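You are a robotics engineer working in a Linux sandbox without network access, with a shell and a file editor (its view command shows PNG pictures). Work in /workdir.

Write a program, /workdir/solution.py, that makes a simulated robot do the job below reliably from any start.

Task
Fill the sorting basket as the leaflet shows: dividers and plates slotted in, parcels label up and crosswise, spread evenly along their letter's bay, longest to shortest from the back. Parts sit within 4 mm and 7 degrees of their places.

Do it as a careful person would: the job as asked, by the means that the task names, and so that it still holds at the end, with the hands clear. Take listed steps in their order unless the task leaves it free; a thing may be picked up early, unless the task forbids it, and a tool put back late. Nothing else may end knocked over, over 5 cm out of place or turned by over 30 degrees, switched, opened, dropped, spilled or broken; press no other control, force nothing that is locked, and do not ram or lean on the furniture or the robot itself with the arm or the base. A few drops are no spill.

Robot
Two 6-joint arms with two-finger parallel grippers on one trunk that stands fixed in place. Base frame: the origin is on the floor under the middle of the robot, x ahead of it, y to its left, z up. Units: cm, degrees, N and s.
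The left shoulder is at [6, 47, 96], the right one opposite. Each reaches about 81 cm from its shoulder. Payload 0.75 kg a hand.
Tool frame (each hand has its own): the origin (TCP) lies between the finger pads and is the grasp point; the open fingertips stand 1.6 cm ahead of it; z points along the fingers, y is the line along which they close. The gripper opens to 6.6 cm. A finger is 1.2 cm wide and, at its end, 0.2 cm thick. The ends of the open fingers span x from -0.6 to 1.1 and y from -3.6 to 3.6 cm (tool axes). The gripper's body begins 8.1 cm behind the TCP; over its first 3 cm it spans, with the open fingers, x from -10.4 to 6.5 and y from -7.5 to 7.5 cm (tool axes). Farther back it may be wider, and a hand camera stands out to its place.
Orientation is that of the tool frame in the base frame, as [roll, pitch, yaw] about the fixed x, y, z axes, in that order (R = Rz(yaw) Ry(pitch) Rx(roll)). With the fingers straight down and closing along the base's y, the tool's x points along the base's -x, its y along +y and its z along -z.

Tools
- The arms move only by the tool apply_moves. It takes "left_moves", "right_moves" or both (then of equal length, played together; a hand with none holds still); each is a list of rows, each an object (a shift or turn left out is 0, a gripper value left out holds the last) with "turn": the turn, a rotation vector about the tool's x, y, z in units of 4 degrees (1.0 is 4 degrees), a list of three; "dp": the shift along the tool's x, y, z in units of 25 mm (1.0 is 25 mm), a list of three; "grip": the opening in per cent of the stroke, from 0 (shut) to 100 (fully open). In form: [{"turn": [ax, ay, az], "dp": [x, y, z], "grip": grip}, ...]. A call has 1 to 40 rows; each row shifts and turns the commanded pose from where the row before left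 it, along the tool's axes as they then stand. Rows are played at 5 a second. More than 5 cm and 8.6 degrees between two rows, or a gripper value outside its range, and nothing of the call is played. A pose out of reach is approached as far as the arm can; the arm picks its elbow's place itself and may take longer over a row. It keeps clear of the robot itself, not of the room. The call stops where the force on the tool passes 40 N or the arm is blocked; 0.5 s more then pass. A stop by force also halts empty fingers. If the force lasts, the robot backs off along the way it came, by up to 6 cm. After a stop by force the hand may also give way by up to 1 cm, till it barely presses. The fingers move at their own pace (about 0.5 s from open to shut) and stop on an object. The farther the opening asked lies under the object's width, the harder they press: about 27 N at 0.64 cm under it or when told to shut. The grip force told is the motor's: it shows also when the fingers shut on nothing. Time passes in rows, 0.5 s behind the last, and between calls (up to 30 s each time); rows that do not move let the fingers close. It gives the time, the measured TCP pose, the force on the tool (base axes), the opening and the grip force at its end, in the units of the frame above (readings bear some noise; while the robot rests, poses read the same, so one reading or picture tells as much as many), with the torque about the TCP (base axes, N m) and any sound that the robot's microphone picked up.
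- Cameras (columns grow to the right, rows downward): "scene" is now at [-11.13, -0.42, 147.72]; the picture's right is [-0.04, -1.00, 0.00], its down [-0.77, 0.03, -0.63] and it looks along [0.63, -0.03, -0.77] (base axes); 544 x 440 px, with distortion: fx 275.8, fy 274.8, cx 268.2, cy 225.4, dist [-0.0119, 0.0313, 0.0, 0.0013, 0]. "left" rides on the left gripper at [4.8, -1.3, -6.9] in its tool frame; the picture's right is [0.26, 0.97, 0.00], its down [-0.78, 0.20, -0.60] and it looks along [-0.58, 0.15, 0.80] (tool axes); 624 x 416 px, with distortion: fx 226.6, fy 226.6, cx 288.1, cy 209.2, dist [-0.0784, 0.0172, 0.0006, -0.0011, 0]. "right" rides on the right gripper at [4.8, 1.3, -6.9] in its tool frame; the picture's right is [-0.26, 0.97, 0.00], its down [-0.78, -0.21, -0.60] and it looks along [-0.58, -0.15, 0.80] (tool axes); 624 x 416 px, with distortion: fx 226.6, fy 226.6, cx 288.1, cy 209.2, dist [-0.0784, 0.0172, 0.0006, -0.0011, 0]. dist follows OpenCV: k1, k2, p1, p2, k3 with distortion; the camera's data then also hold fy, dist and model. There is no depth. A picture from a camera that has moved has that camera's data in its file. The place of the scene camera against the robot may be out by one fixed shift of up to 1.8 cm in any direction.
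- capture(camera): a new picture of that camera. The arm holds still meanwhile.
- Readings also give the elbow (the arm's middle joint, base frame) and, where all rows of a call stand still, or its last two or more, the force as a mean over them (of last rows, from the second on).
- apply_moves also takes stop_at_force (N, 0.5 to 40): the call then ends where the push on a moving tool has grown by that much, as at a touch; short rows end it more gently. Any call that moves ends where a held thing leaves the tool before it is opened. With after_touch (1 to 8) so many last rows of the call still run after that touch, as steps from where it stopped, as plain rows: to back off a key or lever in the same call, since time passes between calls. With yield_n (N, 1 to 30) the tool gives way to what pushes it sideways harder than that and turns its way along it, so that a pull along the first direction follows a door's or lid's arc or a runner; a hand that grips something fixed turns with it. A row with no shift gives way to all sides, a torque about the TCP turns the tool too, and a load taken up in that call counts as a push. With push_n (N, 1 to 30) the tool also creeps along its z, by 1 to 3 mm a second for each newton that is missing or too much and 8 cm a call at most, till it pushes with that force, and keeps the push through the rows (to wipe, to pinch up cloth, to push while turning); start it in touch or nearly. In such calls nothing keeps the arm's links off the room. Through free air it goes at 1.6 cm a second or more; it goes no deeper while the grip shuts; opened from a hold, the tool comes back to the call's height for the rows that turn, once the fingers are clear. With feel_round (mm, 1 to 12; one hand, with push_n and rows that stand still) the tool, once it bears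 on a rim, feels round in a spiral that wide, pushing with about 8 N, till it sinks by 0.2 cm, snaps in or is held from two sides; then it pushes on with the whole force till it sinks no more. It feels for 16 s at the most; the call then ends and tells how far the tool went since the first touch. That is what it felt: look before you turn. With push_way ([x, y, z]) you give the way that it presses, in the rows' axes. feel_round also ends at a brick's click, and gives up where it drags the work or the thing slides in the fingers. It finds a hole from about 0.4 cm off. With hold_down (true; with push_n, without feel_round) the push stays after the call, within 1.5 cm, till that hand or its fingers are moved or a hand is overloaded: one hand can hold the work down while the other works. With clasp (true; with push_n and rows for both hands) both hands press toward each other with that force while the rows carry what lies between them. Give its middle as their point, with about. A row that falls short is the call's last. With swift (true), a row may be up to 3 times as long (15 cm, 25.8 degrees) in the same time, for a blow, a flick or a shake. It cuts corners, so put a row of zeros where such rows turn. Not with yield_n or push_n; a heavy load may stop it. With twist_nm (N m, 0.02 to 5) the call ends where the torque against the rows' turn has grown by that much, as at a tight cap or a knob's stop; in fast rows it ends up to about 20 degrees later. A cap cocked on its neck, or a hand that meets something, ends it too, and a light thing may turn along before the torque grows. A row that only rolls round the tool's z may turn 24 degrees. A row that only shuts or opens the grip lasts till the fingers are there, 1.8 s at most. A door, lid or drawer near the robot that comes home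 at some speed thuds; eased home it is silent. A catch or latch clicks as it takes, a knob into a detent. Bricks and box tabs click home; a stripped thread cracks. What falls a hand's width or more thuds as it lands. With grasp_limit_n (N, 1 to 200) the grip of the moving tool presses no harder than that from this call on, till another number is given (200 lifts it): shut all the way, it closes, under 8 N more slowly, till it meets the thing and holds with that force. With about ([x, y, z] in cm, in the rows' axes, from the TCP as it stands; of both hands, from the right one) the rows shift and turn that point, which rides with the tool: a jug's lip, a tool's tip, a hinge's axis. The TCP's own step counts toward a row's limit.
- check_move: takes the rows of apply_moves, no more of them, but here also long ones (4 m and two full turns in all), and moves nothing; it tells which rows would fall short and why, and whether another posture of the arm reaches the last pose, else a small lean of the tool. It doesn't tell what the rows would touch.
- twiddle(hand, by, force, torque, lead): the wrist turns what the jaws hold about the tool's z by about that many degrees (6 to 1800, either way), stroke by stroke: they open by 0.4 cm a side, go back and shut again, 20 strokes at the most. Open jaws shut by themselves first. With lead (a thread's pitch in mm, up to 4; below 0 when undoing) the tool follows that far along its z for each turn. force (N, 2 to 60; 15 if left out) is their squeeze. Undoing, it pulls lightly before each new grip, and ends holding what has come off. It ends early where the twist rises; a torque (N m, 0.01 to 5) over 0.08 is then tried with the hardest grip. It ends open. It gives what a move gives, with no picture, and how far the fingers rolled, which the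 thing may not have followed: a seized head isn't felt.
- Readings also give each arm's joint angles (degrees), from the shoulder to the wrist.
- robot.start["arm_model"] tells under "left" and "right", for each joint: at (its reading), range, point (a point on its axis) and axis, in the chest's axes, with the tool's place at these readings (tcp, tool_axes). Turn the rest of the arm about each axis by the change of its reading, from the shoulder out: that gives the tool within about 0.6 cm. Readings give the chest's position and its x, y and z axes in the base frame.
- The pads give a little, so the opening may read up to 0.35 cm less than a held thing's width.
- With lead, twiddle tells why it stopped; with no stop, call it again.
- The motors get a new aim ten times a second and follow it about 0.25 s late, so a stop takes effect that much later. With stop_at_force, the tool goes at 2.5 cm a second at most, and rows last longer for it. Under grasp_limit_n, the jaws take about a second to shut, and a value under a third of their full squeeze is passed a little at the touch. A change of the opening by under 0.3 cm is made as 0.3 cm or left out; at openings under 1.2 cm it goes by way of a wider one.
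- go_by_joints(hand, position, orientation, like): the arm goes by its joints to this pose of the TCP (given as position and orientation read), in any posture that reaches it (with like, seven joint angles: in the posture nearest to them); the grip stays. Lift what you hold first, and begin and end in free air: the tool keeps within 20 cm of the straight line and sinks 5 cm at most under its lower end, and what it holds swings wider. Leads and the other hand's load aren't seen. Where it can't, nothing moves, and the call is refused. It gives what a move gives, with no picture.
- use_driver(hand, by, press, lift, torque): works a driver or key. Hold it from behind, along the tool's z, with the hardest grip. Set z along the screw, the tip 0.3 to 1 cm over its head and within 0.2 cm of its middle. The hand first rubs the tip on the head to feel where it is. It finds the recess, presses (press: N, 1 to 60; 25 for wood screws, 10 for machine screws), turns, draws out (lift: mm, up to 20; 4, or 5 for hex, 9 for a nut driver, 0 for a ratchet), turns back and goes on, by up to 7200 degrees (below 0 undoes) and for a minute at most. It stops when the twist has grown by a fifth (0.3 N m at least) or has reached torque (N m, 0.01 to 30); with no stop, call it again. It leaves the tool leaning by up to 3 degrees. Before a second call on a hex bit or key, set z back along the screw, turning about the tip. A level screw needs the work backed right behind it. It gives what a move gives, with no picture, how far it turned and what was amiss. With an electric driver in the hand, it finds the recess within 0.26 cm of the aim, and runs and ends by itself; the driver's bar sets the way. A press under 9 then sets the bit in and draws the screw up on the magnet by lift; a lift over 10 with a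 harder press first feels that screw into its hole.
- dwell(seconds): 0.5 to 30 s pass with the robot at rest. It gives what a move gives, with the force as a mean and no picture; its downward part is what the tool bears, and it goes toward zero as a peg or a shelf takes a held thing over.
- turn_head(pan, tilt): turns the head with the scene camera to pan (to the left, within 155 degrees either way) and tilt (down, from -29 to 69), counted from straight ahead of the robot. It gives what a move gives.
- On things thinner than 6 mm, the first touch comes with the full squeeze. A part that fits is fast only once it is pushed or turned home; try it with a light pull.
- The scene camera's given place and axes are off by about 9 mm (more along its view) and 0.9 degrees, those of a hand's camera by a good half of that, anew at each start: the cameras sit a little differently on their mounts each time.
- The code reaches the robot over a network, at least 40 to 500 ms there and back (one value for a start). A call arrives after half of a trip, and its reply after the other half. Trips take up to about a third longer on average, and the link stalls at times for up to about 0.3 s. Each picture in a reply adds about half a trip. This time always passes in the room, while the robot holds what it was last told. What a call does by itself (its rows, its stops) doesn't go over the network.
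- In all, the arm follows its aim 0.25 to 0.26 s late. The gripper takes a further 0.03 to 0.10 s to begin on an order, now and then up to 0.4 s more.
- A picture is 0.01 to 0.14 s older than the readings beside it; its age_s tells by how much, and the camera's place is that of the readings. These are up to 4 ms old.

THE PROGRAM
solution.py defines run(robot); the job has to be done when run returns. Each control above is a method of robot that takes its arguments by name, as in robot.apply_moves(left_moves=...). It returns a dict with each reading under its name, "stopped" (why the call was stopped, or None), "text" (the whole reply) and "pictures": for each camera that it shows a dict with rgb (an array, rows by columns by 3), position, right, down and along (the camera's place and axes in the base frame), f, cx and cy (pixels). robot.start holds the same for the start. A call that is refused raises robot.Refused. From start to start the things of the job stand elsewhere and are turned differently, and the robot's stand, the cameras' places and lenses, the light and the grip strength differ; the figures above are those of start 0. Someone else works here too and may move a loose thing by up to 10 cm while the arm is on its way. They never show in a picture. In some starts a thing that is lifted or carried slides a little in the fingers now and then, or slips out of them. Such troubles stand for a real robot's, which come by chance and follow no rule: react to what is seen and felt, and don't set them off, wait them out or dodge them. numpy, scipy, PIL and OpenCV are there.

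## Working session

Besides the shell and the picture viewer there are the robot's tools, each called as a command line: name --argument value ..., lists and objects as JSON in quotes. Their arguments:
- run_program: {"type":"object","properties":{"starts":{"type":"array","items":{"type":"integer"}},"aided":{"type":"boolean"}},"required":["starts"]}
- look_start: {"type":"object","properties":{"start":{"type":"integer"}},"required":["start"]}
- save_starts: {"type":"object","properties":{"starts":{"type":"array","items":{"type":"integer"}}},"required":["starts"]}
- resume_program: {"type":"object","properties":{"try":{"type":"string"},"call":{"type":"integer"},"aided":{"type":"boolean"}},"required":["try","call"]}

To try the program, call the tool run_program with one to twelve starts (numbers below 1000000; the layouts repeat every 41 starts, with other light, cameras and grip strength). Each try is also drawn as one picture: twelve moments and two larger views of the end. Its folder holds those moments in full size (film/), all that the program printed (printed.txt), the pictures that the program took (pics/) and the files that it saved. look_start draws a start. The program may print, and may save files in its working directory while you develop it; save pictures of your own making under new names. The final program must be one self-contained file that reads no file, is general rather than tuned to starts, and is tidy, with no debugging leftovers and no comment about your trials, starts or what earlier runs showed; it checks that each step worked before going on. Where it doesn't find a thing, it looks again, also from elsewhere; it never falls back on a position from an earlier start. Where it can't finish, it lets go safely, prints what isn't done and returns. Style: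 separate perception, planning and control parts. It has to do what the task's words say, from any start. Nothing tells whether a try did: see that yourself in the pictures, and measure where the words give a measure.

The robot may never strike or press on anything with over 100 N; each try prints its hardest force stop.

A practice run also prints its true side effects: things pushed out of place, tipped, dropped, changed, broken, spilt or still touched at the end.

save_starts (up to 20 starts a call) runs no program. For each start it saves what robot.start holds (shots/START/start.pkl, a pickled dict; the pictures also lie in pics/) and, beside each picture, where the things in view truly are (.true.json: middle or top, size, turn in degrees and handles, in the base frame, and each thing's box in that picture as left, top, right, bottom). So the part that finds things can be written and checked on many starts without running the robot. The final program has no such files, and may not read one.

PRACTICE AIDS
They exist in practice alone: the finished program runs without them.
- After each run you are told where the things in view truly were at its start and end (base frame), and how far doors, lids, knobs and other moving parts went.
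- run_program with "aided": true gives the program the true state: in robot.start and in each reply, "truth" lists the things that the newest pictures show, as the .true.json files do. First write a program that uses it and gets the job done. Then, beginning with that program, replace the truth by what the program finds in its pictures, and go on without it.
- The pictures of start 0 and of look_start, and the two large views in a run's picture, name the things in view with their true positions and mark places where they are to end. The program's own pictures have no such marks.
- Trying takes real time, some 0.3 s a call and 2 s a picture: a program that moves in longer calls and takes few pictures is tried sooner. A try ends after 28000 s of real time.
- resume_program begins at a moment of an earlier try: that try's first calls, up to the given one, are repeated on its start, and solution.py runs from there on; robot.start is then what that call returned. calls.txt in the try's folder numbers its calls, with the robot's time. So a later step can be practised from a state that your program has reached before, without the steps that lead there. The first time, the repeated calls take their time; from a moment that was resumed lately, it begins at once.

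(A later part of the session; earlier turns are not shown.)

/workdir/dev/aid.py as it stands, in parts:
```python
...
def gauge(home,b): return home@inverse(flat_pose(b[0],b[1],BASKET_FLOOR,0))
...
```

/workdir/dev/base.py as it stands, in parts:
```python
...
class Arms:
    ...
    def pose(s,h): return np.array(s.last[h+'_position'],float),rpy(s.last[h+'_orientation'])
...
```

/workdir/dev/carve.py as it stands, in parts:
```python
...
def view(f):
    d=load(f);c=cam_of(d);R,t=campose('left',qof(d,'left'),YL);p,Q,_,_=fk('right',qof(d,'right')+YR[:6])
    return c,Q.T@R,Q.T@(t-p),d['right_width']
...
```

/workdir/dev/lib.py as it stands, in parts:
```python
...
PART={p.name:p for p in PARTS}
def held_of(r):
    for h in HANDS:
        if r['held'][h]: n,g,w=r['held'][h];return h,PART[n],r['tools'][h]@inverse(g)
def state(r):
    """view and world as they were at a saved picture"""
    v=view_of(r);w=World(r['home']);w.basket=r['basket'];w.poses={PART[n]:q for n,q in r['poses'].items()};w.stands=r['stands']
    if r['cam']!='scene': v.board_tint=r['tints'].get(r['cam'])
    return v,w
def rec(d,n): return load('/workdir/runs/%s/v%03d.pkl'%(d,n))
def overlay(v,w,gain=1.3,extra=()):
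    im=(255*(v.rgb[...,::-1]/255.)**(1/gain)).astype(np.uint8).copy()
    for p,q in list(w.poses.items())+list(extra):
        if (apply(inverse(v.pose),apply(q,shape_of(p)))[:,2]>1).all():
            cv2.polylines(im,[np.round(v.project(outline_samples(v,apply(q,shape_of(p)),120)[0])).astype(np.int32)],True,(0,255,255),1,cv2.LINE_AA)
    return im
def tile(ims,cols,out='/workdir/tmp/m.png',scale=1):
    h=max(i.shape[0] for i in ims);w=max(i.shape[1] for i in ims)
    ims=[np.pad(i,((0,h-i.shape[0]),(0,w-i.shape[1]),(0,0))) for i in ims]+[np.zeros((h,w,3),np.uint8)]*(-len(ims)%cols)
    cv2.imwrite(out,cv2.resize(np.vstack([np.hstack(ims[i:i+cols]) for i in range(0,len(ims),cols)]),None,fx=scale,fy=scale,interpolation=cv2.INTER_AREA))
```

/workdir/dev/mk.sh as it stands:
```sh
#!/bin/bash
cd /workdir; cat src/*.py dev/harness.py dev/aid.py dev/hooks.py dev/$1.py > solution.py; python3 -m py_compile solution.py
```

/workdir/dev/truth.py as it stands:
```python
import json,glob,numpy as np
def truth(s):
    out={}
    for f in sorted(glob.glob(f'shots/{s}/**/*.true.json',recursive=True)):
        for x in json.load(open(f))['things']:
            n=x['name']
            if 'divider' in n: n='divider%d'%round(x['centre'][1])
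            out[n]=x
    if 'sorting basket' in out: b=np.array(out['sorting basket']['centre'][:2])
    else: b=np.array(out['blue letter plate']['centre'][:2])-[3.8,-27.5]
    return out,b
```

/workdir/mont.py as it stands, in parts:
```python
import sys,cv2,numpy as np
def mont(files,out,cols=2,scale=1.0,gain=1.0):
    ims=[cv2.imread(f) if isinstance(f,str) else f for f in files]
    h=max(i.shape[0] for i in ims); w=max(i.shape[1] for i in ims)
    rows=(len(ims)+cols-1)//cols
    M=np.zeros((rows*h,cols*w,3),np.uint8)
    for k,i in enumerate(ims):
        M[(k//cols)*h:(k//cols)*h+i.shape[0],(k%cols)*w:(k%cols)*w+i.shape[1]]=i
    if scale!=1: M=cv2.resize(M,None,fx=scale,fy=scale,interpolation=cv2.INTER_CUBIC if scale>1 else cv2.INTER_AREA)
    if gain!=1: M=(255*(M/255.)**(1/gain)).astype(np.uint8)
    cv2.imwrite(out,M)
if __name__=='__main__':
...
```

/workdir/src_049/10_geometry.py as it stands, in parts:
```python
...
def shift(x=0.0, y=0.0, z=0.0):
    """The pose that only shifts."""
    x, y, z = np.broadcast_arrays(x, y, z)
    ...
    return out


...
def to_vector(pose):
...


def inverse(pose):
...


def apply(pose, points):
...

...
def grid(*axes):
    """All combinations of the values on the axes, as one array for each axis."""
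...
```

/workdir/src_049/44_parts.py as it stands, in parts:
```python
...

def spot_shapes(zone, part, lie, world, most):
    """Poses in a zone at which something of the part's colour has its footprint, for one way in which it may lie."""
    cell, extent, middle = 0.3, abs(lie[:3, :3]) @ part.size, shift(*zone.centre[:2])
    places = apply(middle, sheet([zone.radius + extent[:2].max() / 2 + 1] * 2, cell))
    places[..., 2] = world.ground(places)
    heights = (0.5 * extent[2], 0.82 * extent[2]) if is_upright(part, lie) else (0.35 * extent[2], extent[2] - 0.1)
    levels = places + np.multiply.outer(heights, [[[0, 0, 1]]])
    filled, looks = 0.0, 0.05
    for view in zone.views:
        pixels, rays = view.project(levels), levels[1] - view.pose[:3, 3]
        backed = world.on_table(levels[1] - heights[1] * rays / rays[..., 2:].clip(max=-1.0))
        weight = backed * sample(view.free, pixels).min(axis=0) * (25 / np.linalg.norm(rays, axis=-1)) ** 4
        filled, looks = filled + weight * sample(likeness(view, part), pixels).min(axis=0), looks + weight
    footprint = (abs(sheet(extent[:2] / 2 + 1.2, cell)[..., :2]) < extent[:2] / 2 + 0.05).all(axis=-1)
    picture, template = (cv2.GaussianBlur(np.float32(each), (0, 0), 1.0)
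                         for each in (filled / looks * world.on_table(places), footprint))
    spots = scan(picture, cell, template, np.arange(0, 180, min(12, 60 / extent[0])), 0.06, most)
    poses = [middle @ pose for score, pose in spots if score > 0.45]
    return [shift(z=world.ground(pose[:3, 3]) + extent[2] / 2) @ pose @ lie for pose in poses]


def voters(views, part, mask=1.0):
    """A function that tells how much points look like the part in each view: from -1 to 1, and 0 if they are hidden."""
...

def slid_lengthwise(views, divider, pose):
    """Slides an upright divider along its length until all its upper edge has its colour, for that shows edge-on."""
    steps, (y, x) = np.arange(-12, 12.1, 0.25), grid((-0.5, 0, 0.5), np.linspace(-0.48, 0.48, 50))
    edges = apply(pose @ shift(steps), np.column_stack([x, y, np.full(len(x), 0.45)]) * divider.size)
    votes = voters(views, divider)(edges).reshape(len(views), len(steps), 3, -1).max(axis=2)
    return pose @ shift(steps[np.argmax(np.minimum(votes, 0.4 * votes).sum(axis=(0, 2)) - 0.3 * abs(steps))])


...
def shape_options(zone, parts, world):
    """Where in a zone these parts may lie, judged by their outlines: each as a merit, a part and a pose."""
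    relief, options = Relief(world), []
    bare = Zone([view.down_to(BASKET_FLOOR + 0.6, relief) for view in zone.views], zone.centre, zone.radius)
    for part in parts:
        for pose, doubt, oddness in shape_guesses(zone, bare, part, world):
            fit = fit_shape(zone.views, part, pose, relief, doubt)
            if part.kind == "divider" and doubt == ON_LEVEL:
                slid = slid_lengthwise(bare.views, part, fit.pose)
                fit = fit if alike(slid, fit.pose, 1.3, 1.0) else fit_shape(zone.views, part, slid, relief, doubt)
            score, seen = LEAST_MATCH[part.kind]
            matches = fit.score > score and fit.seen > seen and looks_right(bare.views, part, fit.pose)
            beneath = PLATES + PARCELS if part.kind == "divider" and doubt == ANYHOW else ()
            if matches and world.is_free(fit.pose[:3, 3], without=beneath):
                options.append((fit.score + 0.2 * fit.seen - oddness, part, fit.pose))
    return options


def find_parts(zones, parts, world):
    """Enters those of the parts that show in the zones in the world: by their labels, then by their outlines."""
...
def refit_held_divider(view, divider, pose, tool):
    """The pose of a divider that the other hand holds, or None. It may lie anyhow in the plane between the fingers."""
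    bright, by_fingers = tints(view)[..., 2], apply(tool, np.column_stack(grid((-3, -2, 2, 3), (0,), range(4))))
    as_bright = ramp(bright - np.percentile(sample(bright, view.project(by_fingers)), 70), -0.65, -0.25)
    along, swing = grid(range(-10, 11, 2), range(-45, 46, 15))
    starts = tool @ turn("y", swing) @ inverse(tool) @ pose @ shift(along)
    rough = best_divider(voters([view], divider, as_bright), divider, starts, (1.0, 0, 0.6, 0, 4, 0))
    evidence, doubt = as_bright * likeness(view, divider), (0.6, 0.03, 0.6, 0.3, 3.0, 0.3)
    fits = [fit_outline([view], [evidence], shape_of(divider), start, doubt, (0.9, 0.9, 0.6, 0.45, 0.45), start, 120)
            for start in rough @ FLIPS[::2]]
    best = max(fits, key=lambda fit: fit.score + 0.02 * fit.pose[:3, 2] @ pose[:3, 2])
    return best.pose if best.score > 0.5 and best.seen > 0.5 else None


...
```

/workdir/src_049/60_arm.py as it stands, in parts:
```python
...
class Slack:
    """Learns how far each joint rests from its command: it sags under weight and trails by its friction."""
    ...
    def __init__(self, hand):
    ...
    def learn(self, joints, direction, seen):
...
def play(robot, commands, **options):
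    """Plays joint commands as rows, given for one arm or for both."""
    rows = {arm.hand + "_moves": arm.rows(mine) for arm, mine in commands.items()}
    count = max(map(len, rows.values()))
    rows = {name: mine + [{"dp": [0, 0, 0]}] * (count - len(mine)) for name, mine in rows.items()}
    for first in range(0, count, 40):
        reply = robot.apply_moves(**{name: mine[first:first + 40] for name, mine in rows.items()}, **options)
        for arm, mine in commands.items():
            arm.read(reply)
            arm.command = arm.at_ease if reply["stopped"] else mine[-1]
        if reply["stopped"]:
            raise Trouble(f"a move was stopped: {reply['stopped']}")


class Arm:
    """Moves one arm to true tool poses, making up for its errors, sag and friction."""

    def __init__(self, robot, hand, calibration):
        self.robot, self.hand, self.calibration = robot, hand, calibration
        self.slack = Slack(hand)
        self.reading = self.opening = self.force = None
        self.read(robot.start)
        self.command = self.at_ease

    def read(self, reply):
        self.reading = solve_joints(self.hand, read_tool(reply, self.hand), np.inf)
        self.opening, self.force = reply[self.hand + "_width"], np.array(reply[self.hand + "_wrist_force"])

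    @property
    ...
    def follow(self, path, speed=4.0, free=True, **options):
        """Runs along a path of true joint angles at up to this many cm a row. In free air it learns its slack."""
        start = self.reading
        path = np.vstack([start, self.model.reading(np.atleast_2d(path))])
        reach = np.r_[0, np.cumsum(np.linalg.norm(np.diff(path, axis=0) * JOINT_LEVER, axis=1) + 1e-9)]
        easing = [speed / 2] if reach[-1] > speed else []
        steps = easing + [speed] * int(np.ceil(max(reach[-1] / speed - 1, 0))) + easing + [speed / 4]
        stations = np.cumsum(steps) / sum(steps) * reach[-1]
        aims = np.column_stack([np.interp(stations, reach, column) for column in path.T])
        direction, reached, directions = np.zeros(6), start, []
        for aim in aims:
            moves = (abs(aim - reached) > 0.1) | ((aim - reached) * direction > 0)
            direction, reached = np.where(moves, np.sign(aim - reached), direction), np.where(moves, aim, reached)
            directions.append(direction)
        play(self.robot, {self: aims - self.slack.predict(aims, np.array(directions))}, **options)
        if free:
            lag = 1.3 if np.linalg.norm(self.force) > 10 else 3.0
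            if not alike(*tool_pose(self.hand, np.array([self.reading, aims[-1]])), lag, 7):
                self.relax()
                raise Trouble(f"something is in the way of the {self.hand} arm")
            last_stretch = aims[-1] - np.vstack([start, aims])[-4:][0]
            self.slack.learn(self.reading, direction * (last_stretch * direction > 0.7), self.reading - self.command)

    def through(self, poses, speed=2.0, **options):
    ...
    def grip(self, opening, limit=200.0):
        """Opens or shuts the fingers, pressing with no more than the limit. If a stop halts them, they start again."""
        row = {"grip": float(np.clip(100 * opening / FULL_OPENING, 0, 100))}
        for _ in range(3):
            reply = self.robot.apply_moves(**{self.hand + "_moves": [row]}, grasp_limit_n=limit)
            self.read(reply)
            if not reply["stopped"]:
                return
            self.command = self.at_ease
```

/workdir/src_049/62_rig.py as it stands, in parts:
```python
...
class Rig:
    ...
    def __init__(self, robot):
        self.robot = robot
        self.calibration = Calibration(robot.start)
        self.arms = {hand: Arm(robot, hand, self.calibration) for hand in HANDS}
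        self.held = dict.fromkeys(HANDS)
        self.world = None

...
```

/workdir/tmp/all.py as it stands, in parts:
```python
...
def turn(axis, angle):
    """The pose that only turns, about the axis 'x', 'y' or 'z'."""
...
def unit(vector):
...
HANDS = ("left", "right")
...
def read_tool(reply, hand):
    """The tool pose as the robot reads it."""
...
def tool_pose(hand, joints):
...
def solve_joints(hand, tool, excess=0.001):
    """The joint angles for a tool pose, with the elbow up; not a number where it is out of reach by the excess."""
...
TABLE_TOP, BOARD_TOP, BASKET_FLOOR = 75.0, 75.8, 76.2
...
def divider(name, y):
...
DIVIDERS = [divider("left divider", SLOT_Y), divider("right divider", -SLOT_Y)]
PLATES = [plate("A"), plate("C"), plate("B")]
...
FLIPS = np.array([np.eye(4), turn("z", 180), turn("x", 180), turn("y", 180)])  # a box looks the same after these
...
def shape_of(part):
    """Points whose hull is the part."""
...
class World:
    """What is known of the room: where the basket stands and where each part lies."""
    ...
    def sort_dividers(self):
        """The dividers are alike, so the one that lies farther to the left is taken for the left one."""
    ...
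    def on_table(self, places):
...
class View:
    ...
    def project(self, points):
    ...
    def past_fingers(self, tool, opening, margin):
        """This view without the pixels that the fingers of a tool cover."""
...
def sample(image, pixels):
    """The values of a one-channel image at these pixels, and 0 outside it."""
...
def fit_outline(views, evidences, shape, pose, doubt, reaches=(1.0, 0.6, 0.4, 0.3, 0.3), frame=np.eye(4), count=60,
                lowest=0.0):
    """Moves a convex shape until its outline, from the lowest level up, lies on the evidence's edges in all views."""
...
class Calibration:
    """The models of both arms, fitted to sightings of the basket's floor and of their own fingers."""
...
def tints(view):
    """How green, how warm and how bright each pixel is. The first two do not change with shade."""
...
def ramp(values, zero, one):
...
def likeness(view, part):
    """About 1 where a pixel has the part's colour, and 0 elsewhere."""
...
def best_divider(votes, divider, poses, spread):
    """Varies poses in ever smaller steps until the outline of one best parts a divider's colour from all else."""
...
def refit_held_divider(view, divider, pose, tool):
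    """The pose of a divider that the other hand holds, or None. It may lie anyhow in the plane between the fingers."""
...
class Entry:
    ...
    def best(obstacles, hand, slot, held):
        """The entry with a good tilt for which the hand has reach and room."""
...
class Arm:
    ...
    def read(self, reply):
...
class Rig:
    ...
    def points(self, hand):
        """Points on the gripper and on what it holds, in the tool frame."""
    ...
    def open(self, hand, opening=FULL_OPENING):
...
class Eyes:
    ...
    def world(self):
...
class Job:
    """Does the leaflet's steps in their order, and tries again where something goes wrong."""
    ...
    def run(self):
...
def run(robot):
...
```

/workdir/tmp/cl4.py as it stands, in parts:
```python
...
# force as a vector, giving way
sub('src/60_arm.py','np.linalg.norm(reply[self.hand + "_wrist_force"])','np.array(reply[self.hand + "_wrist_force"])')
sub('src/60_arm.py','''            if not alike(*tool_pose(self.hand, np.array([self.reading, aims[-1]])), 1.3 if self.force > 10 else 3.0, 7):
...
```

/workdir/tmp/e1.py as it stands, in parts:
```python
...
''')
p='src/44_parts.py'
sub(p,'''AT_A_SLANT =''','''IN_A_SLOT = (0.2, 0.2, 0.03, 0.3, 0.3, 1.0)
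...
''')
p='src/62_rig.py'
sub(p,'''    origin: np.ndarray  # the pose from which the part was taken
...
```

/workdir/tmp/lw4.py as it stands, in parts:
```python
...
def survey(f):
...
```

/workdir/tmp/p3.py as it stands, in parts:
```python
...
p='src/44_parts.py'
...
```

```bash
cd /workdir && cat dev/ed.py && python3 - <<'E'
def sub(f,a,b):
    s=open(f).read();assert s.count(a)==1,(f,a,s.count(a));open(f,'w').write(s.replace(a,b))
f='src/44_parts.py'
sub(f,'''def spot_shapes(zone, part, lie, world, most):''','''def is_backed(view, points, world):
    """Whether a view shows these points against the table, for the floor is as grey as parcels and dividers are."""
    rays = points - view.pose[:3, 3]
    return world.on_table(points + (BOARD_TOP - points[..., 2:]) * rays / rays[..., 2:].clip(max=-1.0))


def spot_shapes(zone, part, lie, world, most):''')
sub(f,'''        pixels, rays = view.project(levels), levels[1] - view.pose[:3, 3]
        backed = world.on_table(levels[1] - heights[1] * rays / rays[..., 2:].clip(max=-1.0))
        weight = backed * sample(view.free, pixels).min(axis=0) * (25 / np.linalg.norm(rays, axis=-1)) ** 4
''','''        pixels, nearness = view.project(levels), 25 / np.linalg.norm(levels[1] - view.pose[:3, 3], axis=-1)
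        weight = is_backed(view, levels[1], world) * sample(view.free, pixels).min(axis=0) * nearness ** 4
''')
sub(f,'''def slid_lengthwise(views, divider, pose):
    """Slides an upright divider along its length until all its upper edge has its colour, for that shows edge-on."""
    steps, (y, x) = np.arange(-12, 12.1, 0.25), grid((-0.5, 0, 0.5), np.linspace(-0.48, 0.48, 50))
    edges = apply(pose @ shift(steps), np.column_stack([x, y, np.full(len(x), 0.45)]) * divider.size)
    votes = voters(views, divider)(edges).reshape(len(views), len(steps), 3, -1).max(axis=2)
    return pose @ shift(steps[np.argmax(np.minimum(votes, 0.4 * votes).sum(axis=(0, 2)) - 0.3 * abs(steps))])
''','''def slid_lengthwise(views, divider, pose, world):
    """Slides an upright divider along its length until its colour runs all along its upper edge and no farther."""
    steps, along = np.arange(-12, 12.1, 0.25), np.linspace(-0.59, 0.59, 60)
    edges = apply(pose @ shift(steps), np.column_stack(grid(along, (-0.5, 0, 0.5), (0.45,))) * divider.size)
    votes = voters(views, divider)(edges) * [is_backed(view, edges, world) for view in views]
    votes = votes.reshape(len(views), len(steps), len(along), -1).max(axis=3)
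    merits = np.where(abs(along) < 0.5, np.minimum(votes, 0.4 * votes), -0.4 * votes)
    return pose @ shift(steps[np.argmax(merits.sum(axis=(0, 2)) - 0.3 * abs(steps))])
''')
sub(f,"slid_lengthwise(bare.views, part, fit.pose)","slid_lengthwise(bare.views, part, fit.pose, world)")
E
sed -n 114,118p src/10_geometry.py; grep -n go_by runs/055_start0/calls.txt -B1
cat > tmp/lw6.py <<'E'
from lw4 import *
def full(f):
    V,w,z=survey(f);find_parts([z],PLATES+DIVIDERS+[PART['flat parcel'],PART['wide parcel']],w);w.sort_dividers()
    return f[7:-4],{p.name:to_vector(inverse(w.board)@q) for p,q in w.poses.items()}
if __name__=='__main__':
    cv2.setNumThreads(1)
    with mp.Pool(2) as P: O=P.map(full,sorted(glob.glob('tmp/sv/*.pkl')))
    pickle.dump(O,open('tmp/lw6.pkl','wb'))
    for n in [p.name for p in DIVIDERS+PLATES]+['flat parcel','wide parcel']:
        E=np.array([o[n][:3] if n in o else [99]*3 for _,o in O]);m=np.median(E,0)
        print(n,m,np.percentile(np.linalg.norm(E-m,axis=1),[50,95]),[(s,(e-m).round(1).tolist()) for (s,_),e in zip(O,E) if np.linalg.norm(e-m)>.5])
E
time PYTHONPATH=dev:tmp:$PYTHONPATH OMP_NUM_THREADS=1 python3 tmp/lw6.py
```

```text
def sub(p, old, new, count=1):
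    s=open(p).read()
    assert s.count(old)>=1, (p, old)
    open(p,'w').write(s.replace(old,new) if count==0 else s.replace(old,new,count))
def between(p,a,b,new):
    s=open(p).read();i=s.index(a);j=s.index(b,i) if b else len(s)
    open(p,'w').write(s[:i]+new+s[j:])
def grid(*axes):
    """All combinations of the values on the axes, as one array for each axis."""
    return [values.ravel() for values in np.meshgrid(*axes, indexing="ij")]


16-16 58.3 s apply_moves
17:17 59.1 s go_by_joints
--
28-28 100.4 s apply_moves
29:29 101.2 s go_by_joints
Still running in the background as job /tmp/bash_jobs.1000/f9616552d3db (pid 11230).
```

```bash
cd /workdir && cat dev/aid.py | head -50; sed -n 90,175p src/40_views.py; grep -l refit_held_divider tmp/*.py
```

```text
# ---- dev: truth helpers
BY_NAME={p.name:p for p in PARTS};BY_NAME.update({'blue letter plate':PLATES[0],'green letter plate':PLATES[2],'yellow letter plate':PLATES[1]})
def true_pose(t):
    if 'divider' in t['name']: return flat_pose(*t['centre'],wrap(t['yaw']+90,180))
    return flat_pose(*t['centre'],t['yaw'])@turn('x',180 if t.get('tilt',0)>135 else 0)
def true_world(things,b=None):
    things=list(things)
    for t in things:
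        if t['name']=='sorting basket': b=t['centre'][:2]
    w=World(flat_pose(*b,BASKET_FLOOR,0))
    D=sorted([t for t in things if 'divider' in t['name']],key=lambda t:-t['centre'][1])
    for p,t in list(zip(DIVIDERS,D))+[(BY_NAME[t['name']],t) for t in things if t['name'] in BY_NAME]:
        w.poses[p]=true_pose(t)
        if p.kind!='parcel': w.stands+=stands_of(p,w.poses[p])
    return w
def gauge(home,b): return home@inverse(flat_pose(b[0],b[1],BASKET_FLOOR,0))
def guarded(f):
    def run(robot):
        try: f(robot)
        except Exception: LOG(traceback.format_exc()[-1500:])
    return run
def seed_world(S,w):
    T=S.truth;b=T['sorting basket']['centre'][:2];S.G=gauge(w.home,b);tw=true_world(T.values(),b)
    w.poses={p:S.G@q for p,q in tw.poses.items()};w.stands=[(S.G@q,h) for q,h in tw.stands]
def truth_for(S,part,near):
    c=[t for t in S.truth.values() if (BY_NAME.get(t['name']) is part) or (part.kind=='divider' and 'divider' in t['name'])]
    if not c: return None
    return min(c,key=lambda t:np.linalg.norm(apply(S.G,[t['centre']])[0]-near[:3,3]))
def truth_error(S,part,pose,fresh=True):
    t=truth_for(S,part,pose)
    if t is None or (fresh and not any(t is x for x in S.last.get('truth',[]))): return 'unseen'
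    p=S.G@true_pose(t)
    return 'truth-est %s yaw %.0f tilt %s (est tilt %.0f)'%((p-pose)[:3,3],wrap(yaw_of(p)-yaw_of(pose)),t.get('tilt'),np.degrees(np.arccos(np.clip(pose[2,2],-1,1))))
class TrueEyes:
    def __init__(s,rig,S): s.rig,s.S=rig,S
    def floor(s,v):
        w=s.rig.world;f=sight_floor(v,w.basket,1.5)
        if f is None: return 'no floor'
        B=v.pose@inverse(f.camera);mid=shift(*f.middle);e=to_vector(inverse(w.basket@mid)@B@mid)
        if f.holes>80 and abs(e[:2]).max()<.4: w.move_basket(w.basket@mid@flat_pose(e[0],e[1],0,e[5])@inverse(mid))
        return 'floor %d lead %.0f %s'%(f.holes,f.lead,e)
    def confirm(s,part,hand):
        s.S.tag='confirm '+part.name;v=s.rig.picture(hand);w=s.rig.world
        p=s.S.G@true_pose(truth_for(s.S,part,w.poses[part]))
        if abs(wrap(yaw_of(p)-yaw_of(w.poses[part])))>150: p=p@turn('z',180)
        w.poses[part]=p;return p
    def check_grip(s,hand):
        h=s.rig.held[hand];s.S.tag='grip '+h.part.name;v=s.rig.picture(hand)
        LOG('  v%d grip'%(s.S.n-1),truth_error(s.S,h.part,v.tool@inverse(h.grip)),s.floor(v))

def sample(image, pixels):
    """The values of a one-channel image at these pixels, and 0 outside it."""
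    flat = pixels.reshape(-1, 2)
    values = ndimage.map_coordinates(image, (flat[:, 1], flat[:, 0]), order=1, output=np.float32)
    return values.reshape(pixels.shape[:-1])


@functools.lru_cache(maxsize=4)
def smoothed(view, sigma):
    return cv2.GaussianBlur(view.rgb.astype(np.float32), (0, 0), sigma)


def redness(view, sigma=0.8):
    """About 1 on the basket and 0 on everything else."""
    red, green, blue = cv2.split(smoothed(view, sigma))
    return np.clip(((red - green) / (red + green + 8) - 0.12) / 0.16, 0, 1) * (blue < red)


def outline_samples(view, points, count):
    """Points of the room that lie evenly round the outline of a hull, with the outward directions in the picture."""
    flat = view.flatten(points)
    order = cv2.convexHull((flat * 1000).astype(np.float32), returnPoints=False)[:, 0]
    order = np.r_[order, order[0]]
    along = np.r_[0, np.cumsum(np.linalg.norm(np.diff(flat[order], axis=0), axis=1) + 1e-9)]
    stations = (np.arange(count) + 0.5) / count * along[-1]
    here, ahead = (np.column_stack([np.interp(stations + lead, along, axis) for axis in points[order].T])
                   for lead in (0, along[-1] * 1e-4))
    tangent = unit(view.project(ahead) - view.project(here) + 1e-12)
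    return here, np.column_stack([tangent[:, 1], -tangent[:, 0]])


def find_edges(view, evidence, points, reach, count):
    """Looks across a hull's outline for the step in the evidence. Gives points, normals, edge pixels and contrasts."""
    here, normals = outline_samples(view, points, count)
    pixels = view.project(here)
    scale = view.focal[0] / np.linalg.norm(here - view.pose[:3, 3], axis=1)
    offsets = np.maximum(reach * scale, 3.0)[:, None] * np.linspace(-1, 1, 25)
    lines = pixels[:, None] + offsets[..., None] * normals[:, None]
    seen = sample(view.free, lines) > 0.99
    values = np.where(seen, sample(evidence, lines) - 0.5, 0)
    step = np.argmax(np.cumsum(values, axis=1) - 0.002 * abs(np.arange(25) - 12), axis=1).clip(0, 23)
    rows, inside = np.arange(count), np.arange(25) <= step[:, None]
    before, after = values[rows, step], values[rows, step + 1]
    share = np.clip(before / np.maximum(before - after, 1e-6), 0, 1)
    found = offsets[rows, step] + share * (offsets[:, 1] - offsets[:, 0])
    contrast = np.minimum((values * inside).sum(1) / (step + 1), -(values * ~inside).sum(1) / (24 - step)) * 2
    visible = seen[:, 8:17].all(axis=1)
    contrast = np.where(seen[rows, step] & seen[rows, step + 1] & (step > 0) & (step < 23), contrast.clip(0, 1), 0)
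    return here[visible], normals[visible], (pixels + found[:, None] * normals)[visible], contrast[visible]


@dataclass
class Fit:
    pose: np.ndarray
    score: float  # 1 for a perfect match
    seen: float  # the share that is visible


def refine(misfit, pose, doubt, frame, stages):
    """Moves a pose until its misfit is least, stage by stage. Gives the pose and the last gaps and weights.

    The doubt tells how far it may plausibly shift along and turn about the axes of the frame. For a stack of poses the
    misfit gives the gaps of each, in units beyond which a gap is an outlier, and the weights of the gaps.
    """
    centre = make_pose(frame[:3, :3], pose[:3, 3])
    doubt, change = np.asarray(doubt, float), np.zeros(6)
    nudge = np.diag(np.minimum(1.0, np.repeat([0.02, 0.3], 3) / doubt))

    def moved(vector):
        return centre @ from_vector(vector * doubt) @ inverse(centre) @ pose

    for stage in stages:
        gaps, weights = misfit(np.array([moved(change + vector) for vector in (np.zeros(6), *nudge)]), stage)
        slope, step = (gaps[0] - gaps[1:]).T / np.diag(nudge), np.zeros(6)
        for _ in range(4):
            robust = weights / (1 + (gaps[0] - slope @ step) ** 2)
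            step = np.linalg.solve((slope.T * robust) @ slope + np.eye(6), (slope.T * robust) @ gaps[0] - change)
        change = change + step
    return moved(change), gaps[0] - slope @ step, weights


def fit_outline(views, evidences, shape, pose, doubt, reaches=(1.0, 0.6, 0.4, 0.3, 0.3), frame=np.eye(4), count=60,
                lowest=0.0):
    """Moves a convex shape until its outline, from the lowest level up, lies on the evidence's edges in all views."""
    def misfit(poses, reach):
tmp/all.py
tmp/hd2.py
tmp/p5.py
tmp/rc4.py
```

```bash
cd /workdir && grep -A1 -E "^[0-9]+ " runs/056_start161/trace.txt | grep -B1 "  right" | grep -v "^--" | paste - - | sed -E "s/\{.*right cmd/ cmd/; s/J \[.*//" | awk 'NR%3==0' | cut -c1-200; cat tmp/hd2.py
```

```text
24 76.6 cal  cmd [  49.1   46.5   35.4   -6.    58.8 -157.8] read-cmd [-0.2  0.5  1.3  0.3 -0.2  0.1] lag [ 0.02 -0.21  0.56] F [-4.7 -4.6 -1.1] 
30 93.0 cal  cmd [  58.3   11.3   94.7  -33.9   41.7 -132.5] read-cmd [0.3 2.1 0.  0.3 0.3 0.3] lag [-0.    0.32 -0.56] F [ 2.5  3.9 -0.2] 
36 107.3 survey  cmd [ 35.4  34.5  61.3  -2.   95.8 -25.5] read-cmd [ 0.1  2.   0.6  0.3 -0.4  0.3] lag [-0.03  0.17 -0.45] F [ 2.1  1.4 -0.1] 
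42 115.6 survey  cmd [  32.7   32.2   65.3  -12.7   70.5 -145. ] read-cmd [-0.1  2.2  0.4  0.2 -0.4 -0.2] lag [ 0.2   0.01 -0.61] F [ 5.2  3.1 -1.3] 
65 186.8 slide  cmd [ 48.9  37.6  57.   -0.8  82.7 139.1] read-cmd [-0.2  0.5  1.   0.3 -0.1 -0.5] lag [ 0.06 -0.17  0.7 ] F [-3.1 -4.  -0.9] 
85 207.8 slide  cmd [ 59.9  17.1  89.3  -0.8  70.2 150.7] read-cmd [ 0.   2.   1.   0.2 -0.3  0.1] lag [-0.13 -0.11 -0.77] F [ 0.   1.1 -2. ] 
105 261.9 relocate  cmd [ 61.2  58.7  28.1 -13.7  67.1 119.7] read-cmd [ 0.3  0.1  2.   0.1 -0.6  0. ] lag [-0.27  0.1   0.98] F [-3.7 -6.8 -1.1] 
112 277.9 confirm left divider  cmd [  42.1    8.   142.  -109.2   32.   -37.8] read-cmd [ 0.7  0.6  0.5 -0.9  0.2  1.5] lag [-0.02  0.41  0.29] F [0.2 1.  1.2] 
116 285.3 confirm left divider  cmd [  38.6   11.9  137.7 -115.1   30.6  -34.4] read-cmd [ 0.1  1.7  0.6 -0.2 -0.2  0.4] lag [-0.13 -0.08 -0.56] F [ 0.6  0.4 -3.5] 
119 290.7 confirm left divider  cmd [  38.5    5.3  136.4 -103.1   28.2  -48.3] read-cmd [ 0.4  1.6  1.1 -0.4  0.1  0.6] lag [-0.34 -0.14 -0.67] F [ 0.1  1.5 -3. ] 
123 306.4 confirm left divider  cmd [ 50.8  22.1  64.2  -0.2  60.7 120.7] read-cmd [-0.   0.4  1.   0.6  0.1 -0.4] lag [-0.21 -0.17  0.8 ] F [-0.6 -1.  -1.1] 
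169 392.7 relocate  cmd [37.4 19.5 87.8 74.5 43.2 83.9] read-cmd [-0.2  0.8  0.9 -0.   0.6 -0.4] lag [-0.03 -0.23  0.54] F [-2.7 -1.8  0.8] 
206 462.6 offer left divider  cmd [  3.  -21.8 106.9  -0.3  92.4   2.5] read-cmd [ 0.2  1.5  0.1  0.6 -0.3  0.1] lag [0.4  0.23 0.02] F [ 2.4 -0.5  1.2] 
243 546.7 relocate  cmd [37.3 20.4 86.1 73.  43.3 85. ] read-cmd [ 0.   1.5  0.2  0.5  0.6 -0.2] lag [-0.16 -0.04  0.67] F [-1.9 -2.  -0.6] 
289 656.1 confirm right divider  cmd [ 21.3  12.5 128.7 -91.8  12.  -72. ] read-cmd [ 0.6  2.3 -1.   1.6 -0.3 -0.5] lag [0.39 0.55 0.37] F [-1.  -0.4  0.7] 
292 660.1 confirm right divider  cmd [  20.    18.2  124.5 -103.9   11.6  -61. ] read-cmd [ 0.7  2.2 -0.6  0.6 -0.4  0.4] lag [0.23 0.48 0.56] F [-1.4 -0.6  1.6] 
295 662.5 confirm right divider  cmd [  19.7   17.7  124.7 -101.2   11.1  -63.6] read-cmd [ 0.8  2.7 -0.6  1.9 -0.3 -1.1] lag [-0.14  0.37 -0.02] F [-1.7  0.8 -0.3] 
299 669.3 confirm right divider  cmd [ 19.7  12.3 123.8 -76.3  11.9 -88.8] read-cmd [ 0.5  3.7 -0.5  2.6 -0.6 -1.6] lag [-0.37  0.19 -0.94] F [ 0.9 -0.6 -2.6] 
302 674.6 confirm right divider  cmd [  19.7    8.   122.5  -55.5   14.3 -110.2] read-cmd [ 0.6  3.7 -0.3  1.9 -0.5 -0.8] lag [-0.4   0.18 -1.01] F [ 0.9  0.1 -2.3] 
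321 715.4 offer right divider  cmd [  2.7 -23.2 108.1  -1.2  92.6   3.1] read-cmd [ 0.7  2.9 -0.3  0.6 -0.6  0.7] lag [ 0.17  0.07 -0.56] F [2.7 1.4 0.4] 
from lib import *
ims=[]
for d in sorted(glob.glob('runs/04[578]_start*')):
    L=[l for l in open(d+'/log.txt') if ' offer ' in l];G=None
    for l in L:
        n=int(l.split()[0][1:]);r=rec(d[5:],n)
        if 'divider' not in r['tag']: continue
        v,w=state(r);h,p,q=held_of(r);tool=r['tools'][h]
        b=np.round((w.home[:2,3]-[1.2,1])/5)*5+[1.2,1];G=gauge(w.home,b)
        T=[t for t in r['truth'] if 'divider' in t['name']];t=max(T,key=lambda t:t['centre'][2]);tc=apply(G,[t['centre']])[0]
        facing=abs(q[:3,1]@unit((q-v.pose)[:3,3]));t0=time.time()
        if facing<.45: continue
        f=refit_held_divider(v.past_fingers(tool,r['opening'][h],margin=2),p,q,tool)
        print(d[5:],n,'before',tc-q[:3,3],'true tilt',t['tilt'],'->',None if f is None else (tc-f[:3,3],'%.0f'%np.degrees(np.arccos(np.clip(f[2,2],-1,1)))))
        if f is None or np.linalg.norm(tc-f[:3,3])>.6: ims.append(overlay(v,World(w.home),extra=[(p,q if f is None else f)]));ims.append(np.uint8(255*np.dstack([likeness(v,p)*v.free]*3)))
if ims: tile(ims[:12],4,scale=.6)
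```

```bash
cd /workdir && python3 - <<'E'
def sub(f,a,b):
    s=open(f).read();assert s.count(a)==1,(f,a,s.count(a));open(f,'w').write(s.replace(a,b))
f='src/60_arm.py'
sub(f,'''            arm.read(reply)
            arm.command = arm.at_ease if reply["stopped"] else mine[-1]
''','''            arm.read(reply, mine[-1])
''')
sub(f,'''    def __init__(self, robot, hand, calibration):
        self.robot, self.hand, self.calibration = robot, hand, calibration
        self.slack = Slack(hand)
        self.reading = self.opening = self.force = None
        self.read(robot.start)
        self.command = self.at_ease

    def read(self, reply):
        self.reading = solve_joints(self.hand, read_tool(reply, self.hand), np.inf)
        self.opening, self.force = reply[self.hand + "_width"], np.array(reply[self.hand + "_wrist_force"])
''','''    def __init__(self, robot, hand, calibration, adrift):
        self.robot, self.hand, self.calibration = robot, hand, calibration
        self.adrift = adrift  # the hands whose command is known only roughly; both arms share this set
        self.slack = Slack(hand)
        self.reading = self.opening = self.force = self.command = None
        self.read(robot.start)

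    def read(self, reply, command=None):
        """Takes in the reply to a command. A stop shifts the commands of both arms to about where they stand."""
        self.reading = solve_joints(self.hand, read_tool(reply, self.hand), np.inf)
        self.opening, self.force = reply[self.hand + "_width"], np.array(reply[self.hand + "_wrist_force"])
        self.command = self.at_ease if command is None or reply["stopped"] else command
        if reply.get("stopped"):
            self.adrift.update(HANDS)

    def _restate_command(self):
        """Gives the robot the command outright, for rows are only steps and so carry any error in it along."""
        pose, joints = tool_pose(self.hand, self.command), np.insert(self.command, 2, 0).tolist()
        angles = Rotation.from_matrix(pose[:3, :3]).as_euler("xyz", degrees=True).tolist()
        with contextlib.suppress(self.robot.Refused):
            reply = self.robot.go_by_joints(hand=self.hand, position=pose[:3, 3].tolist(), orientation=angles, like=joints)
            self.adrift.discard(self.hand)
            self.read(reply, self.command)
''')
sub(f,'''            last_stretch = aims[-1] - np.vstack([start, aims])[-4:][0]
            self.slack.learn(self.reading, direction * (last_stretch * direction > 0.7), self.reading - self.command)
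''','''            if self.hand in self.adrift:
                return self._restate_command()
            last_stretch = aims[-1] - np.vstack([start, aims])[-4:][0]
            self.slack.learn(self.reading, direction * (last_stretch * direction > 0.7), self.reading - self.command)
''')
sub(f,'''            self.read(reply)
            if not reply["stopped"]:
                return
            self.command = self.at_ease
''','''            self.read(reply, self.command)
            if not reply["stopped"]:
                return
''')
sub(f,'''        pose, joints = tool_pose(self.hand, self.command), np.insert(self.command, 2, 0).tolist()
        angles = Rotation.from_matrix(pose[:3, :3]).as_euler("xyz", degrees=True).tolist()
        with contextlib.suppress(self.robot.Refused):
            reply = self.robot.go_by_joints(hand=self.hand, position=pose[:3, 3].tolist(), orientation=angles, like=joints)
''','''        pose, joints = tool_pose(self.hand, self.command), np.insert(self.command, 2, 0).tolist()
        place, angles = pose[:3, 3].tolist(), Rotation.from_matrix(pose[:3, :3]).as_euler("xyz", degrees=True).tolist()
        with contextlib.suppress(self.robot.Refused):
            reply = self.robot.go_by_joints(hand=self.hand, position=place, orientation=angles, like=joints)
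''')
sub('src/62_rig.py','''        self.calibration = Calibration(robot.start)
        self.arms = {hand: Arm(robot, hand, self.calibration) for hand in HANDS}
''','''        self.calibration, adrift = Calibration(robot.start), set()
        self.arms = {hand: Arm(robot, hand, self.calibration, adrift) for hand in HANDS}
''')
E
grep -n "\.read(\|\.command" src/*.py
cat > tmp/hd3.py <<'E'
from lib import *
ims=[]
for n in (52,59):
    r=rec('056_start161',n);v,w=state(r);h,divider,pose=held_of(r);tool=r['tools'][h]
    view=v.past_fingers(tool,r['opening'][h],margin=2)
    bright, by_fingers = tints(view)[..., 2], apply(tool, np.column_stack(grid((-3, -2, 2, 3), (0,), range(4))))
    as_bright = ramp(bright - np.percentile(sample(bright, view.project(by_fingers)), 70), -0.65, -0.25)
    along, swing = grid(range(-10, 11, 2), range(-45, 46, 15))
    starts = tool @ turn("y", swing) @ inverse(tool) @ pose @ shift(along)
    rough = best_divider(voters([view], divider, as_bright), divider, starts, (1.0, 0, 0.6, 0, 4, 0))
    evidence, doubt = as_bright * likeness(view, divider), (0.6, 0.03, 0.6, 0.3, 3.0, 0.3)
    fits = [fit_outline([view], [evidence], shape_of(divider), start, doubt, (0.9, 0.9, 0.6, 0.45, 0.45), start, 120) for start in rough @ FLIPS[::2]]
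    print([((f.pose-pose)[:3,3],f.score,f.seen) for f in fits])
    ims+=[overlay(v,World(w.home),extra=[(divider,fits[0].pose)]),np.dstack([np.uint8(255*evidence)]*2+[np.uint8(120*view.free)])]
tile(ims,2)
E
PYTHONPATH=dev:tmp:$PYTHONPATH python3 tmp/hd3.py; cat /tmp/bash_jobs.1000/f9616552d3db/stdout | tail -8
```

```text
src/60_arm.py:52:            arm.read(reply, mine[-1])
src/60_arm.py:64:        self.reading = self.opening = self.force = self.command = None
src/60_arm.py:65:        self.read(robot.start)
src/60_arm.py:71:        self.command = self.at_ease if command is None or reply["stopped"] else command
src/60_arm.py:77:        pose, joints = tool_pose(self.hand, self.command), np.insert(self.command, 2, 0).tolist()
src/60_arm.py:82:            self.read(reply, self.command)
src/60_arm.py:102:        poses = tool_pose(self.hand, np.vstack([self.command, commands]))
src/60_arm.py:112:        return self.command + self.model.reading(path) - self.reading
src/60_arm.py:140:            self.slack.learn(self.reading, direction * (last_stretch * direction > 0.7), self.reading - self.command)
src/60_arm.py:193:                self.slack.learn(self.reading, direction, self.reading - self.command)
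src/60_arm.py:200:            self.read(reply, self.command)
src/64_handling.py:247:            play(self.rig.robot, {arm: arm.commands_under_load(shift(z=[-0.6])) for arm in arms})
src/64_handling.py:255:            play(self.rig.robot, {arm: arm.commands_under_load(motions) for arm in arms})
[(array([ 7.36, -0.94,  3.47]), np.float64(0.4599166179261894), np.float64(0.6916666666666667)), (array([ 7.32, -0.93,  3.45]), np.float64(0.4371579290585948), np.float64(0.725))]
[(array([ 7.36, -1.  ,  3.41]), np.float64(0.45648155683813774), np.float64(0.7)), (array([ 7.32, -0.99,  3.38]), np.float64(0.44633995227825357), np.float64(0.7333333333333333))]
    return [values.ravel() for values in np.meshgrid(*axes, indexing="ij")]


16-16 58.3 s apply_moves
17:17 59.1 s go_by_joints
--
28-28 100.4 s apply_moves
29:29 101.2 s go_by_joints
```

View /workdir/tmp/m.png

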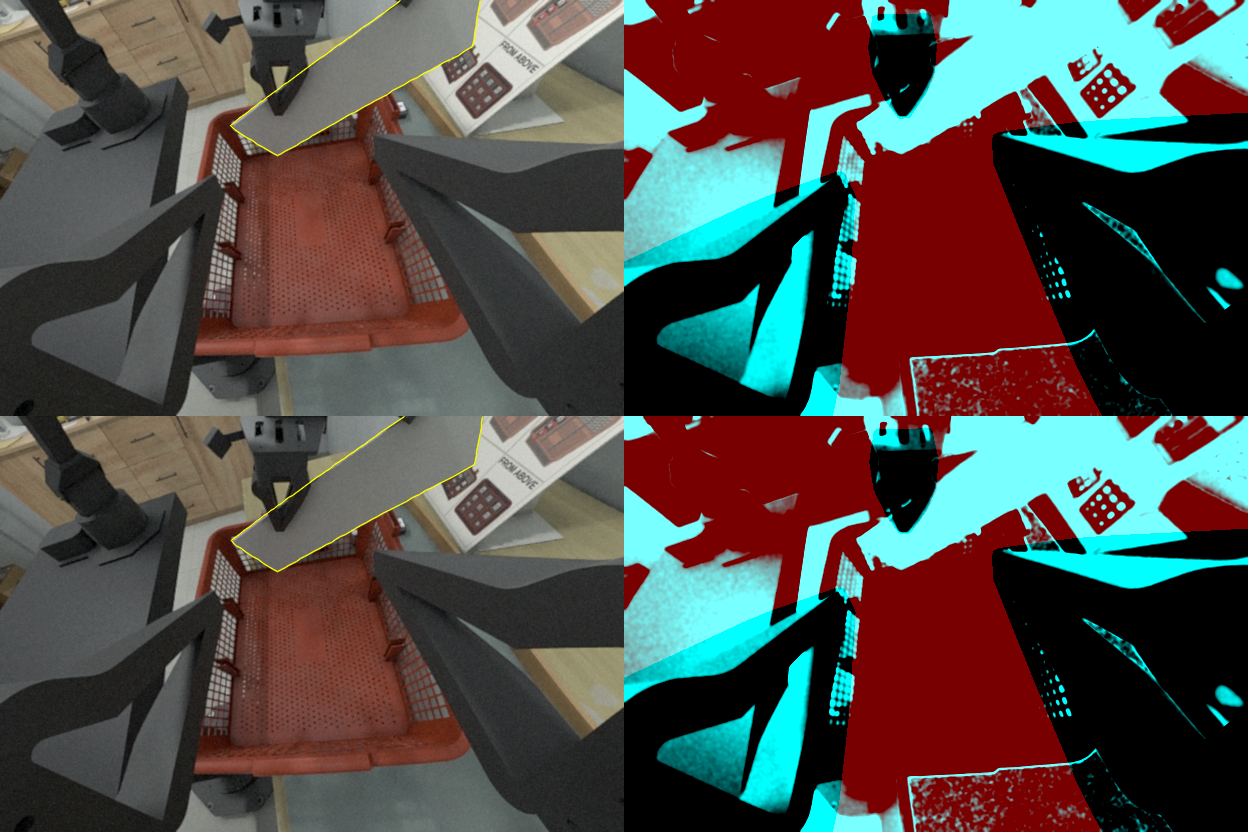

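```bash
cd /workdir && cat > tmp/hd4.py <<'E'
from lib import *
import lib
F=[];_f=fit_outline
def spy(*a,**k): r=_f(*a,**k);F.append(r);return r
lib.fit_outline=spy
for d in sorted(glob.glob('runs/04[3-9]_start*')+glob.glob('runs/056_start*')):
    try: L=[l for l in open(d+'/log.txt') if ' offer ' in l]
    except OSError: continue
    for l in L:
        n=int(l.split()[0][1:])
        try: r=rec(d[5:],n)
        except OSError: continue
        if 'divider' not in r['tag'] or not r['truth']: continue
        v,w=state(r);h,p,q=held_of(r);tool=r['tools'][h]
        b=np.round((w.home[:2,3]-[1.2,1])/5)*5+[1.2,1];G=gauge(w.home,b)
        T=[t for t in r['truth'] if 'divider' in t['name']];t=max(T,key=lambda t:t['centre'][2]);tc=apply(G,[t['centre']])[0]
        facing=abs(q[:3,1]@unit((q-v.pose)[:3,3]))
        if facing<.45: continue
        F.clear();refit_held_divider(v.past_fingers(tool,r['opening'][h],margin=2),p,q,tool);f=max(F,key=lambda f:f.score)
        print(d[5:],n,'facing %.2f before %.1f after %.1f score %.2f seen %.2f'%(facing,np.linalg.norm(tc-q[:3,3]),np.linalg.norm(tc-f.pose[:3,3]),f.score,f.seen),flush=True)
E
PYTHONPATH=dev:tmp:$PYTHONPATH python3 tmp/hd4.py; cat /tmp/bash_jobs.1000/f9616552d3db/stdout | tail -8
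```

```text
045_start21 37 facing 0.79 before 1.1 after 0.1 score 0.82 seen 0.93
045_start21 44 facing 0.79 before 0.6 after 0.1 score 0.85 seen 0.93
045_start21 51 facing 0.79 before 1.4 after 0.1 score 0.89 seen 0.90
045_start21 58 facing 0.79 before 0.4 after 0.1 score 0.87 seen 0.92
045_start21 65 facing 0.80 before 0.5 after 0.1 score 0.88 seen 0.92
045_start21 72 facing 0.79 before 0.4 after 0.1 score 0.89 seen 0.92
045_start3 55 facing 0.79 before 0.7 after 0.2 score 0.85 seen 0.93
045_start3 62 facing 0.78 before 0.2 after 0.2 score 0.81 seen 0.92
045_start3 69 facing 0.78 before 0.1 after 0.2 score 0.81 seen 0.91
045_start3 76 facing 0.79 before 0.5 after 0.1 score 0.83 seen 0.91
045_start3 84 facing 0.79 before 0.4 after 0.2 score 0.75 seen 0.93
045_start3 91 facing 0.79 before 0.7 after 0.3 score 0.79 seen 0.91
045_start9 56 facing 0.79 before 0.7 after 0.3 score 0.60 seen 0.91
045_start9 63 facing 0.78 before 1.4 after 0.3 score 0.76 seen 0.92
045_start9 71 facing 0.79 before 0.9 after 0.4 score 0.73 seen 0.92
045_start9 86 facing 0.78 before 1.9 after 0.3 score 0.61 seen 0.94
045_start9 93 facing 0.79 before 0.4 after 0.2 score 0.79 seen 0.92
045_start9 100 facing 0.78 before 0.1 after 0.1 score 0.83 seen 0.92
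047_start84 57 facing 0.80 before 1.1 after 0.1 score 0.67 seen 0.91
047_start87 53 facing 0.79 before 0.2 after 0.1 score 0.67 seen 0.91
047_start88 63 facing 0.79 before 0.4 after 0.1 score 0.53 seen 0.88
047_start89 53 facing 0.78 before 0.1 after 0.1 score 0.72 seen 0.92
047_start90 53 facing 0.79 before 0.1 after 0.1 score 0.80 seen 0.92
047_start93 53 facing 0.79 before 0.2 after 0.1 score 0.80 seen 0.92
048_start94 46 facing 0.79 before 7.1 after 0.1 score 0.67 seen 0.89
048_start94 62 facing 0.79 before 7.3 after 0.1 score 0.65 seen 0.88
048_start94 78 facing 0.79 before 7.3 after 0.0 score 0.65 seen 0.88
048_start94 94 facing 0.79 before 7.5 after 0.1 score 0.62 seen 0.88
048_start94 118 facing 0.80 before 11.0 after 0.1 score 0.87 seen 0.92
049_start101 49 facing 0.78 before 5.4 after 0.1 score 0.72 seen 0.86
049_start101 51 facing 0.78 before 0.3 after 0.1 score 0.68 seen 0.85
049_start94 33 facing 0.79 before 4.0 after 0.1 score 0.84 seen 0.78
049_start94 35 facing 0.79 before 0.3 after 0.1 score 0.83 seen 0.89
049_start94 40 facing 0.79 before 0.1 after 0.1 score 0.81 seen 0.92
049_start99 49 facing 0.79 before 4.8 after 0.1 score 0.62 seen 0.71
049_start99 51 facing 0.79 before 0.1 after 0.2 score 0.79 seen 0.91
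049_start99 56 facing 0.79 before 0.5 after 0.3 score 0.69 seen 0.90
049_start99 58 facing 0.79 before 0.3 after 0.3 score 0.71 seen 0.90
056_start161 52 facing 0.78 before 8.2 after 0.1 score 0.46 seen 0.69
056_start161 59 facing 0.78 before 8.2 after 0.1 score 0.46 seen 0.70
056_start161 64 facing 0.77 before 8.2 after 0.2 score 0.47 seen 0.72
056_start161 69 facing 0.78 before 8.2 after 0.2 score 0.45 seen 0.69
056_start161 87 facing 0.79 before 0.3 after 0.3 score 0.63 seen 0.88
    return [values.ravel() for values in np.meshgrid(*axes, indexing="ij")]


16-16 58.3 s apply_moves
17:17 59.1 s go_by_joints
--
28-28 100.4 s apply_moves
29:29 101.2 s go_by_joints
```

```bash
cd /workdir && python3 - <<'E'
f='src/44_parts.py';s=open(f).read();a="return best.pose if best.score > 0.5 and best.seen > 0.5 else None";assert s.count(a)==1
open(f,'w').write(s.replace(a,"return best.pose if best.score > 0.35 and best.seen > 0.5 else None"))
E
cat > dev/e32.py <<'E'
def experiment(J,S):
    prep=Job.prepare
    def prepare(s):
        prep(s);p=DIVIDERS[0];LOG('SPOILED',p.name);s.world.poses[p]=shift(-7.4)@s.world.poses[p]
    Job.prepare=prepare
    bring=Job.bring
    def stop(s,p):
        if p.kind!='divider': raise TimeoutError('dividers done')
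        bring(s,p)
    Job.bring=stop
    LIMIT[0]=1500;J.run()
E
grep -n -E '.{121,}' src/*.py
```

```text
(no output)
```

```bash
cd /workdir && tail -7 /tmp/bash_jobs.1000/f9616552d3db/stdout | cut -c1-900; dev/mk.sh e32
```

```text
left divider [ -0.03 -35.94   3.91] [0.09 0.3 ] [('133', [0.5, 0.2, 0.0])]
right divider [ -0.03 -41.26   3.9 ] [0.08 0.22] [('127', [0.6, -0.0, -0.0]), ('133', [0.6, 0.0, 0.0])]
plate A [  5.01 -27.52   2.75] [0.05 0.12] []
plate C [  9.49 -27.52   2.75] [0.05 0.14] []
plate B [ 14.11 -27.51   2.75] [0.07 0.15] []
flat parcel [ -4.5  -27.94   0.96] [0.06 0.15] []
wide parcel [-13.52 -28.     1.3 ] [0.05 3.2 ] [('111', [-3.4, 0.1, 0.0]), ('16', [-3.7, -1.7, 0.0]), ('29', [-3.4, 0.1, -0.0]), ('40', [-2.8, -0.3, 0.0]), ('57', [-3.7, -1.7, 0.0]), ('70', [-3.4, 0.0, 0.0]), ('98', [-3.7, -1.7, 0.0])]
```

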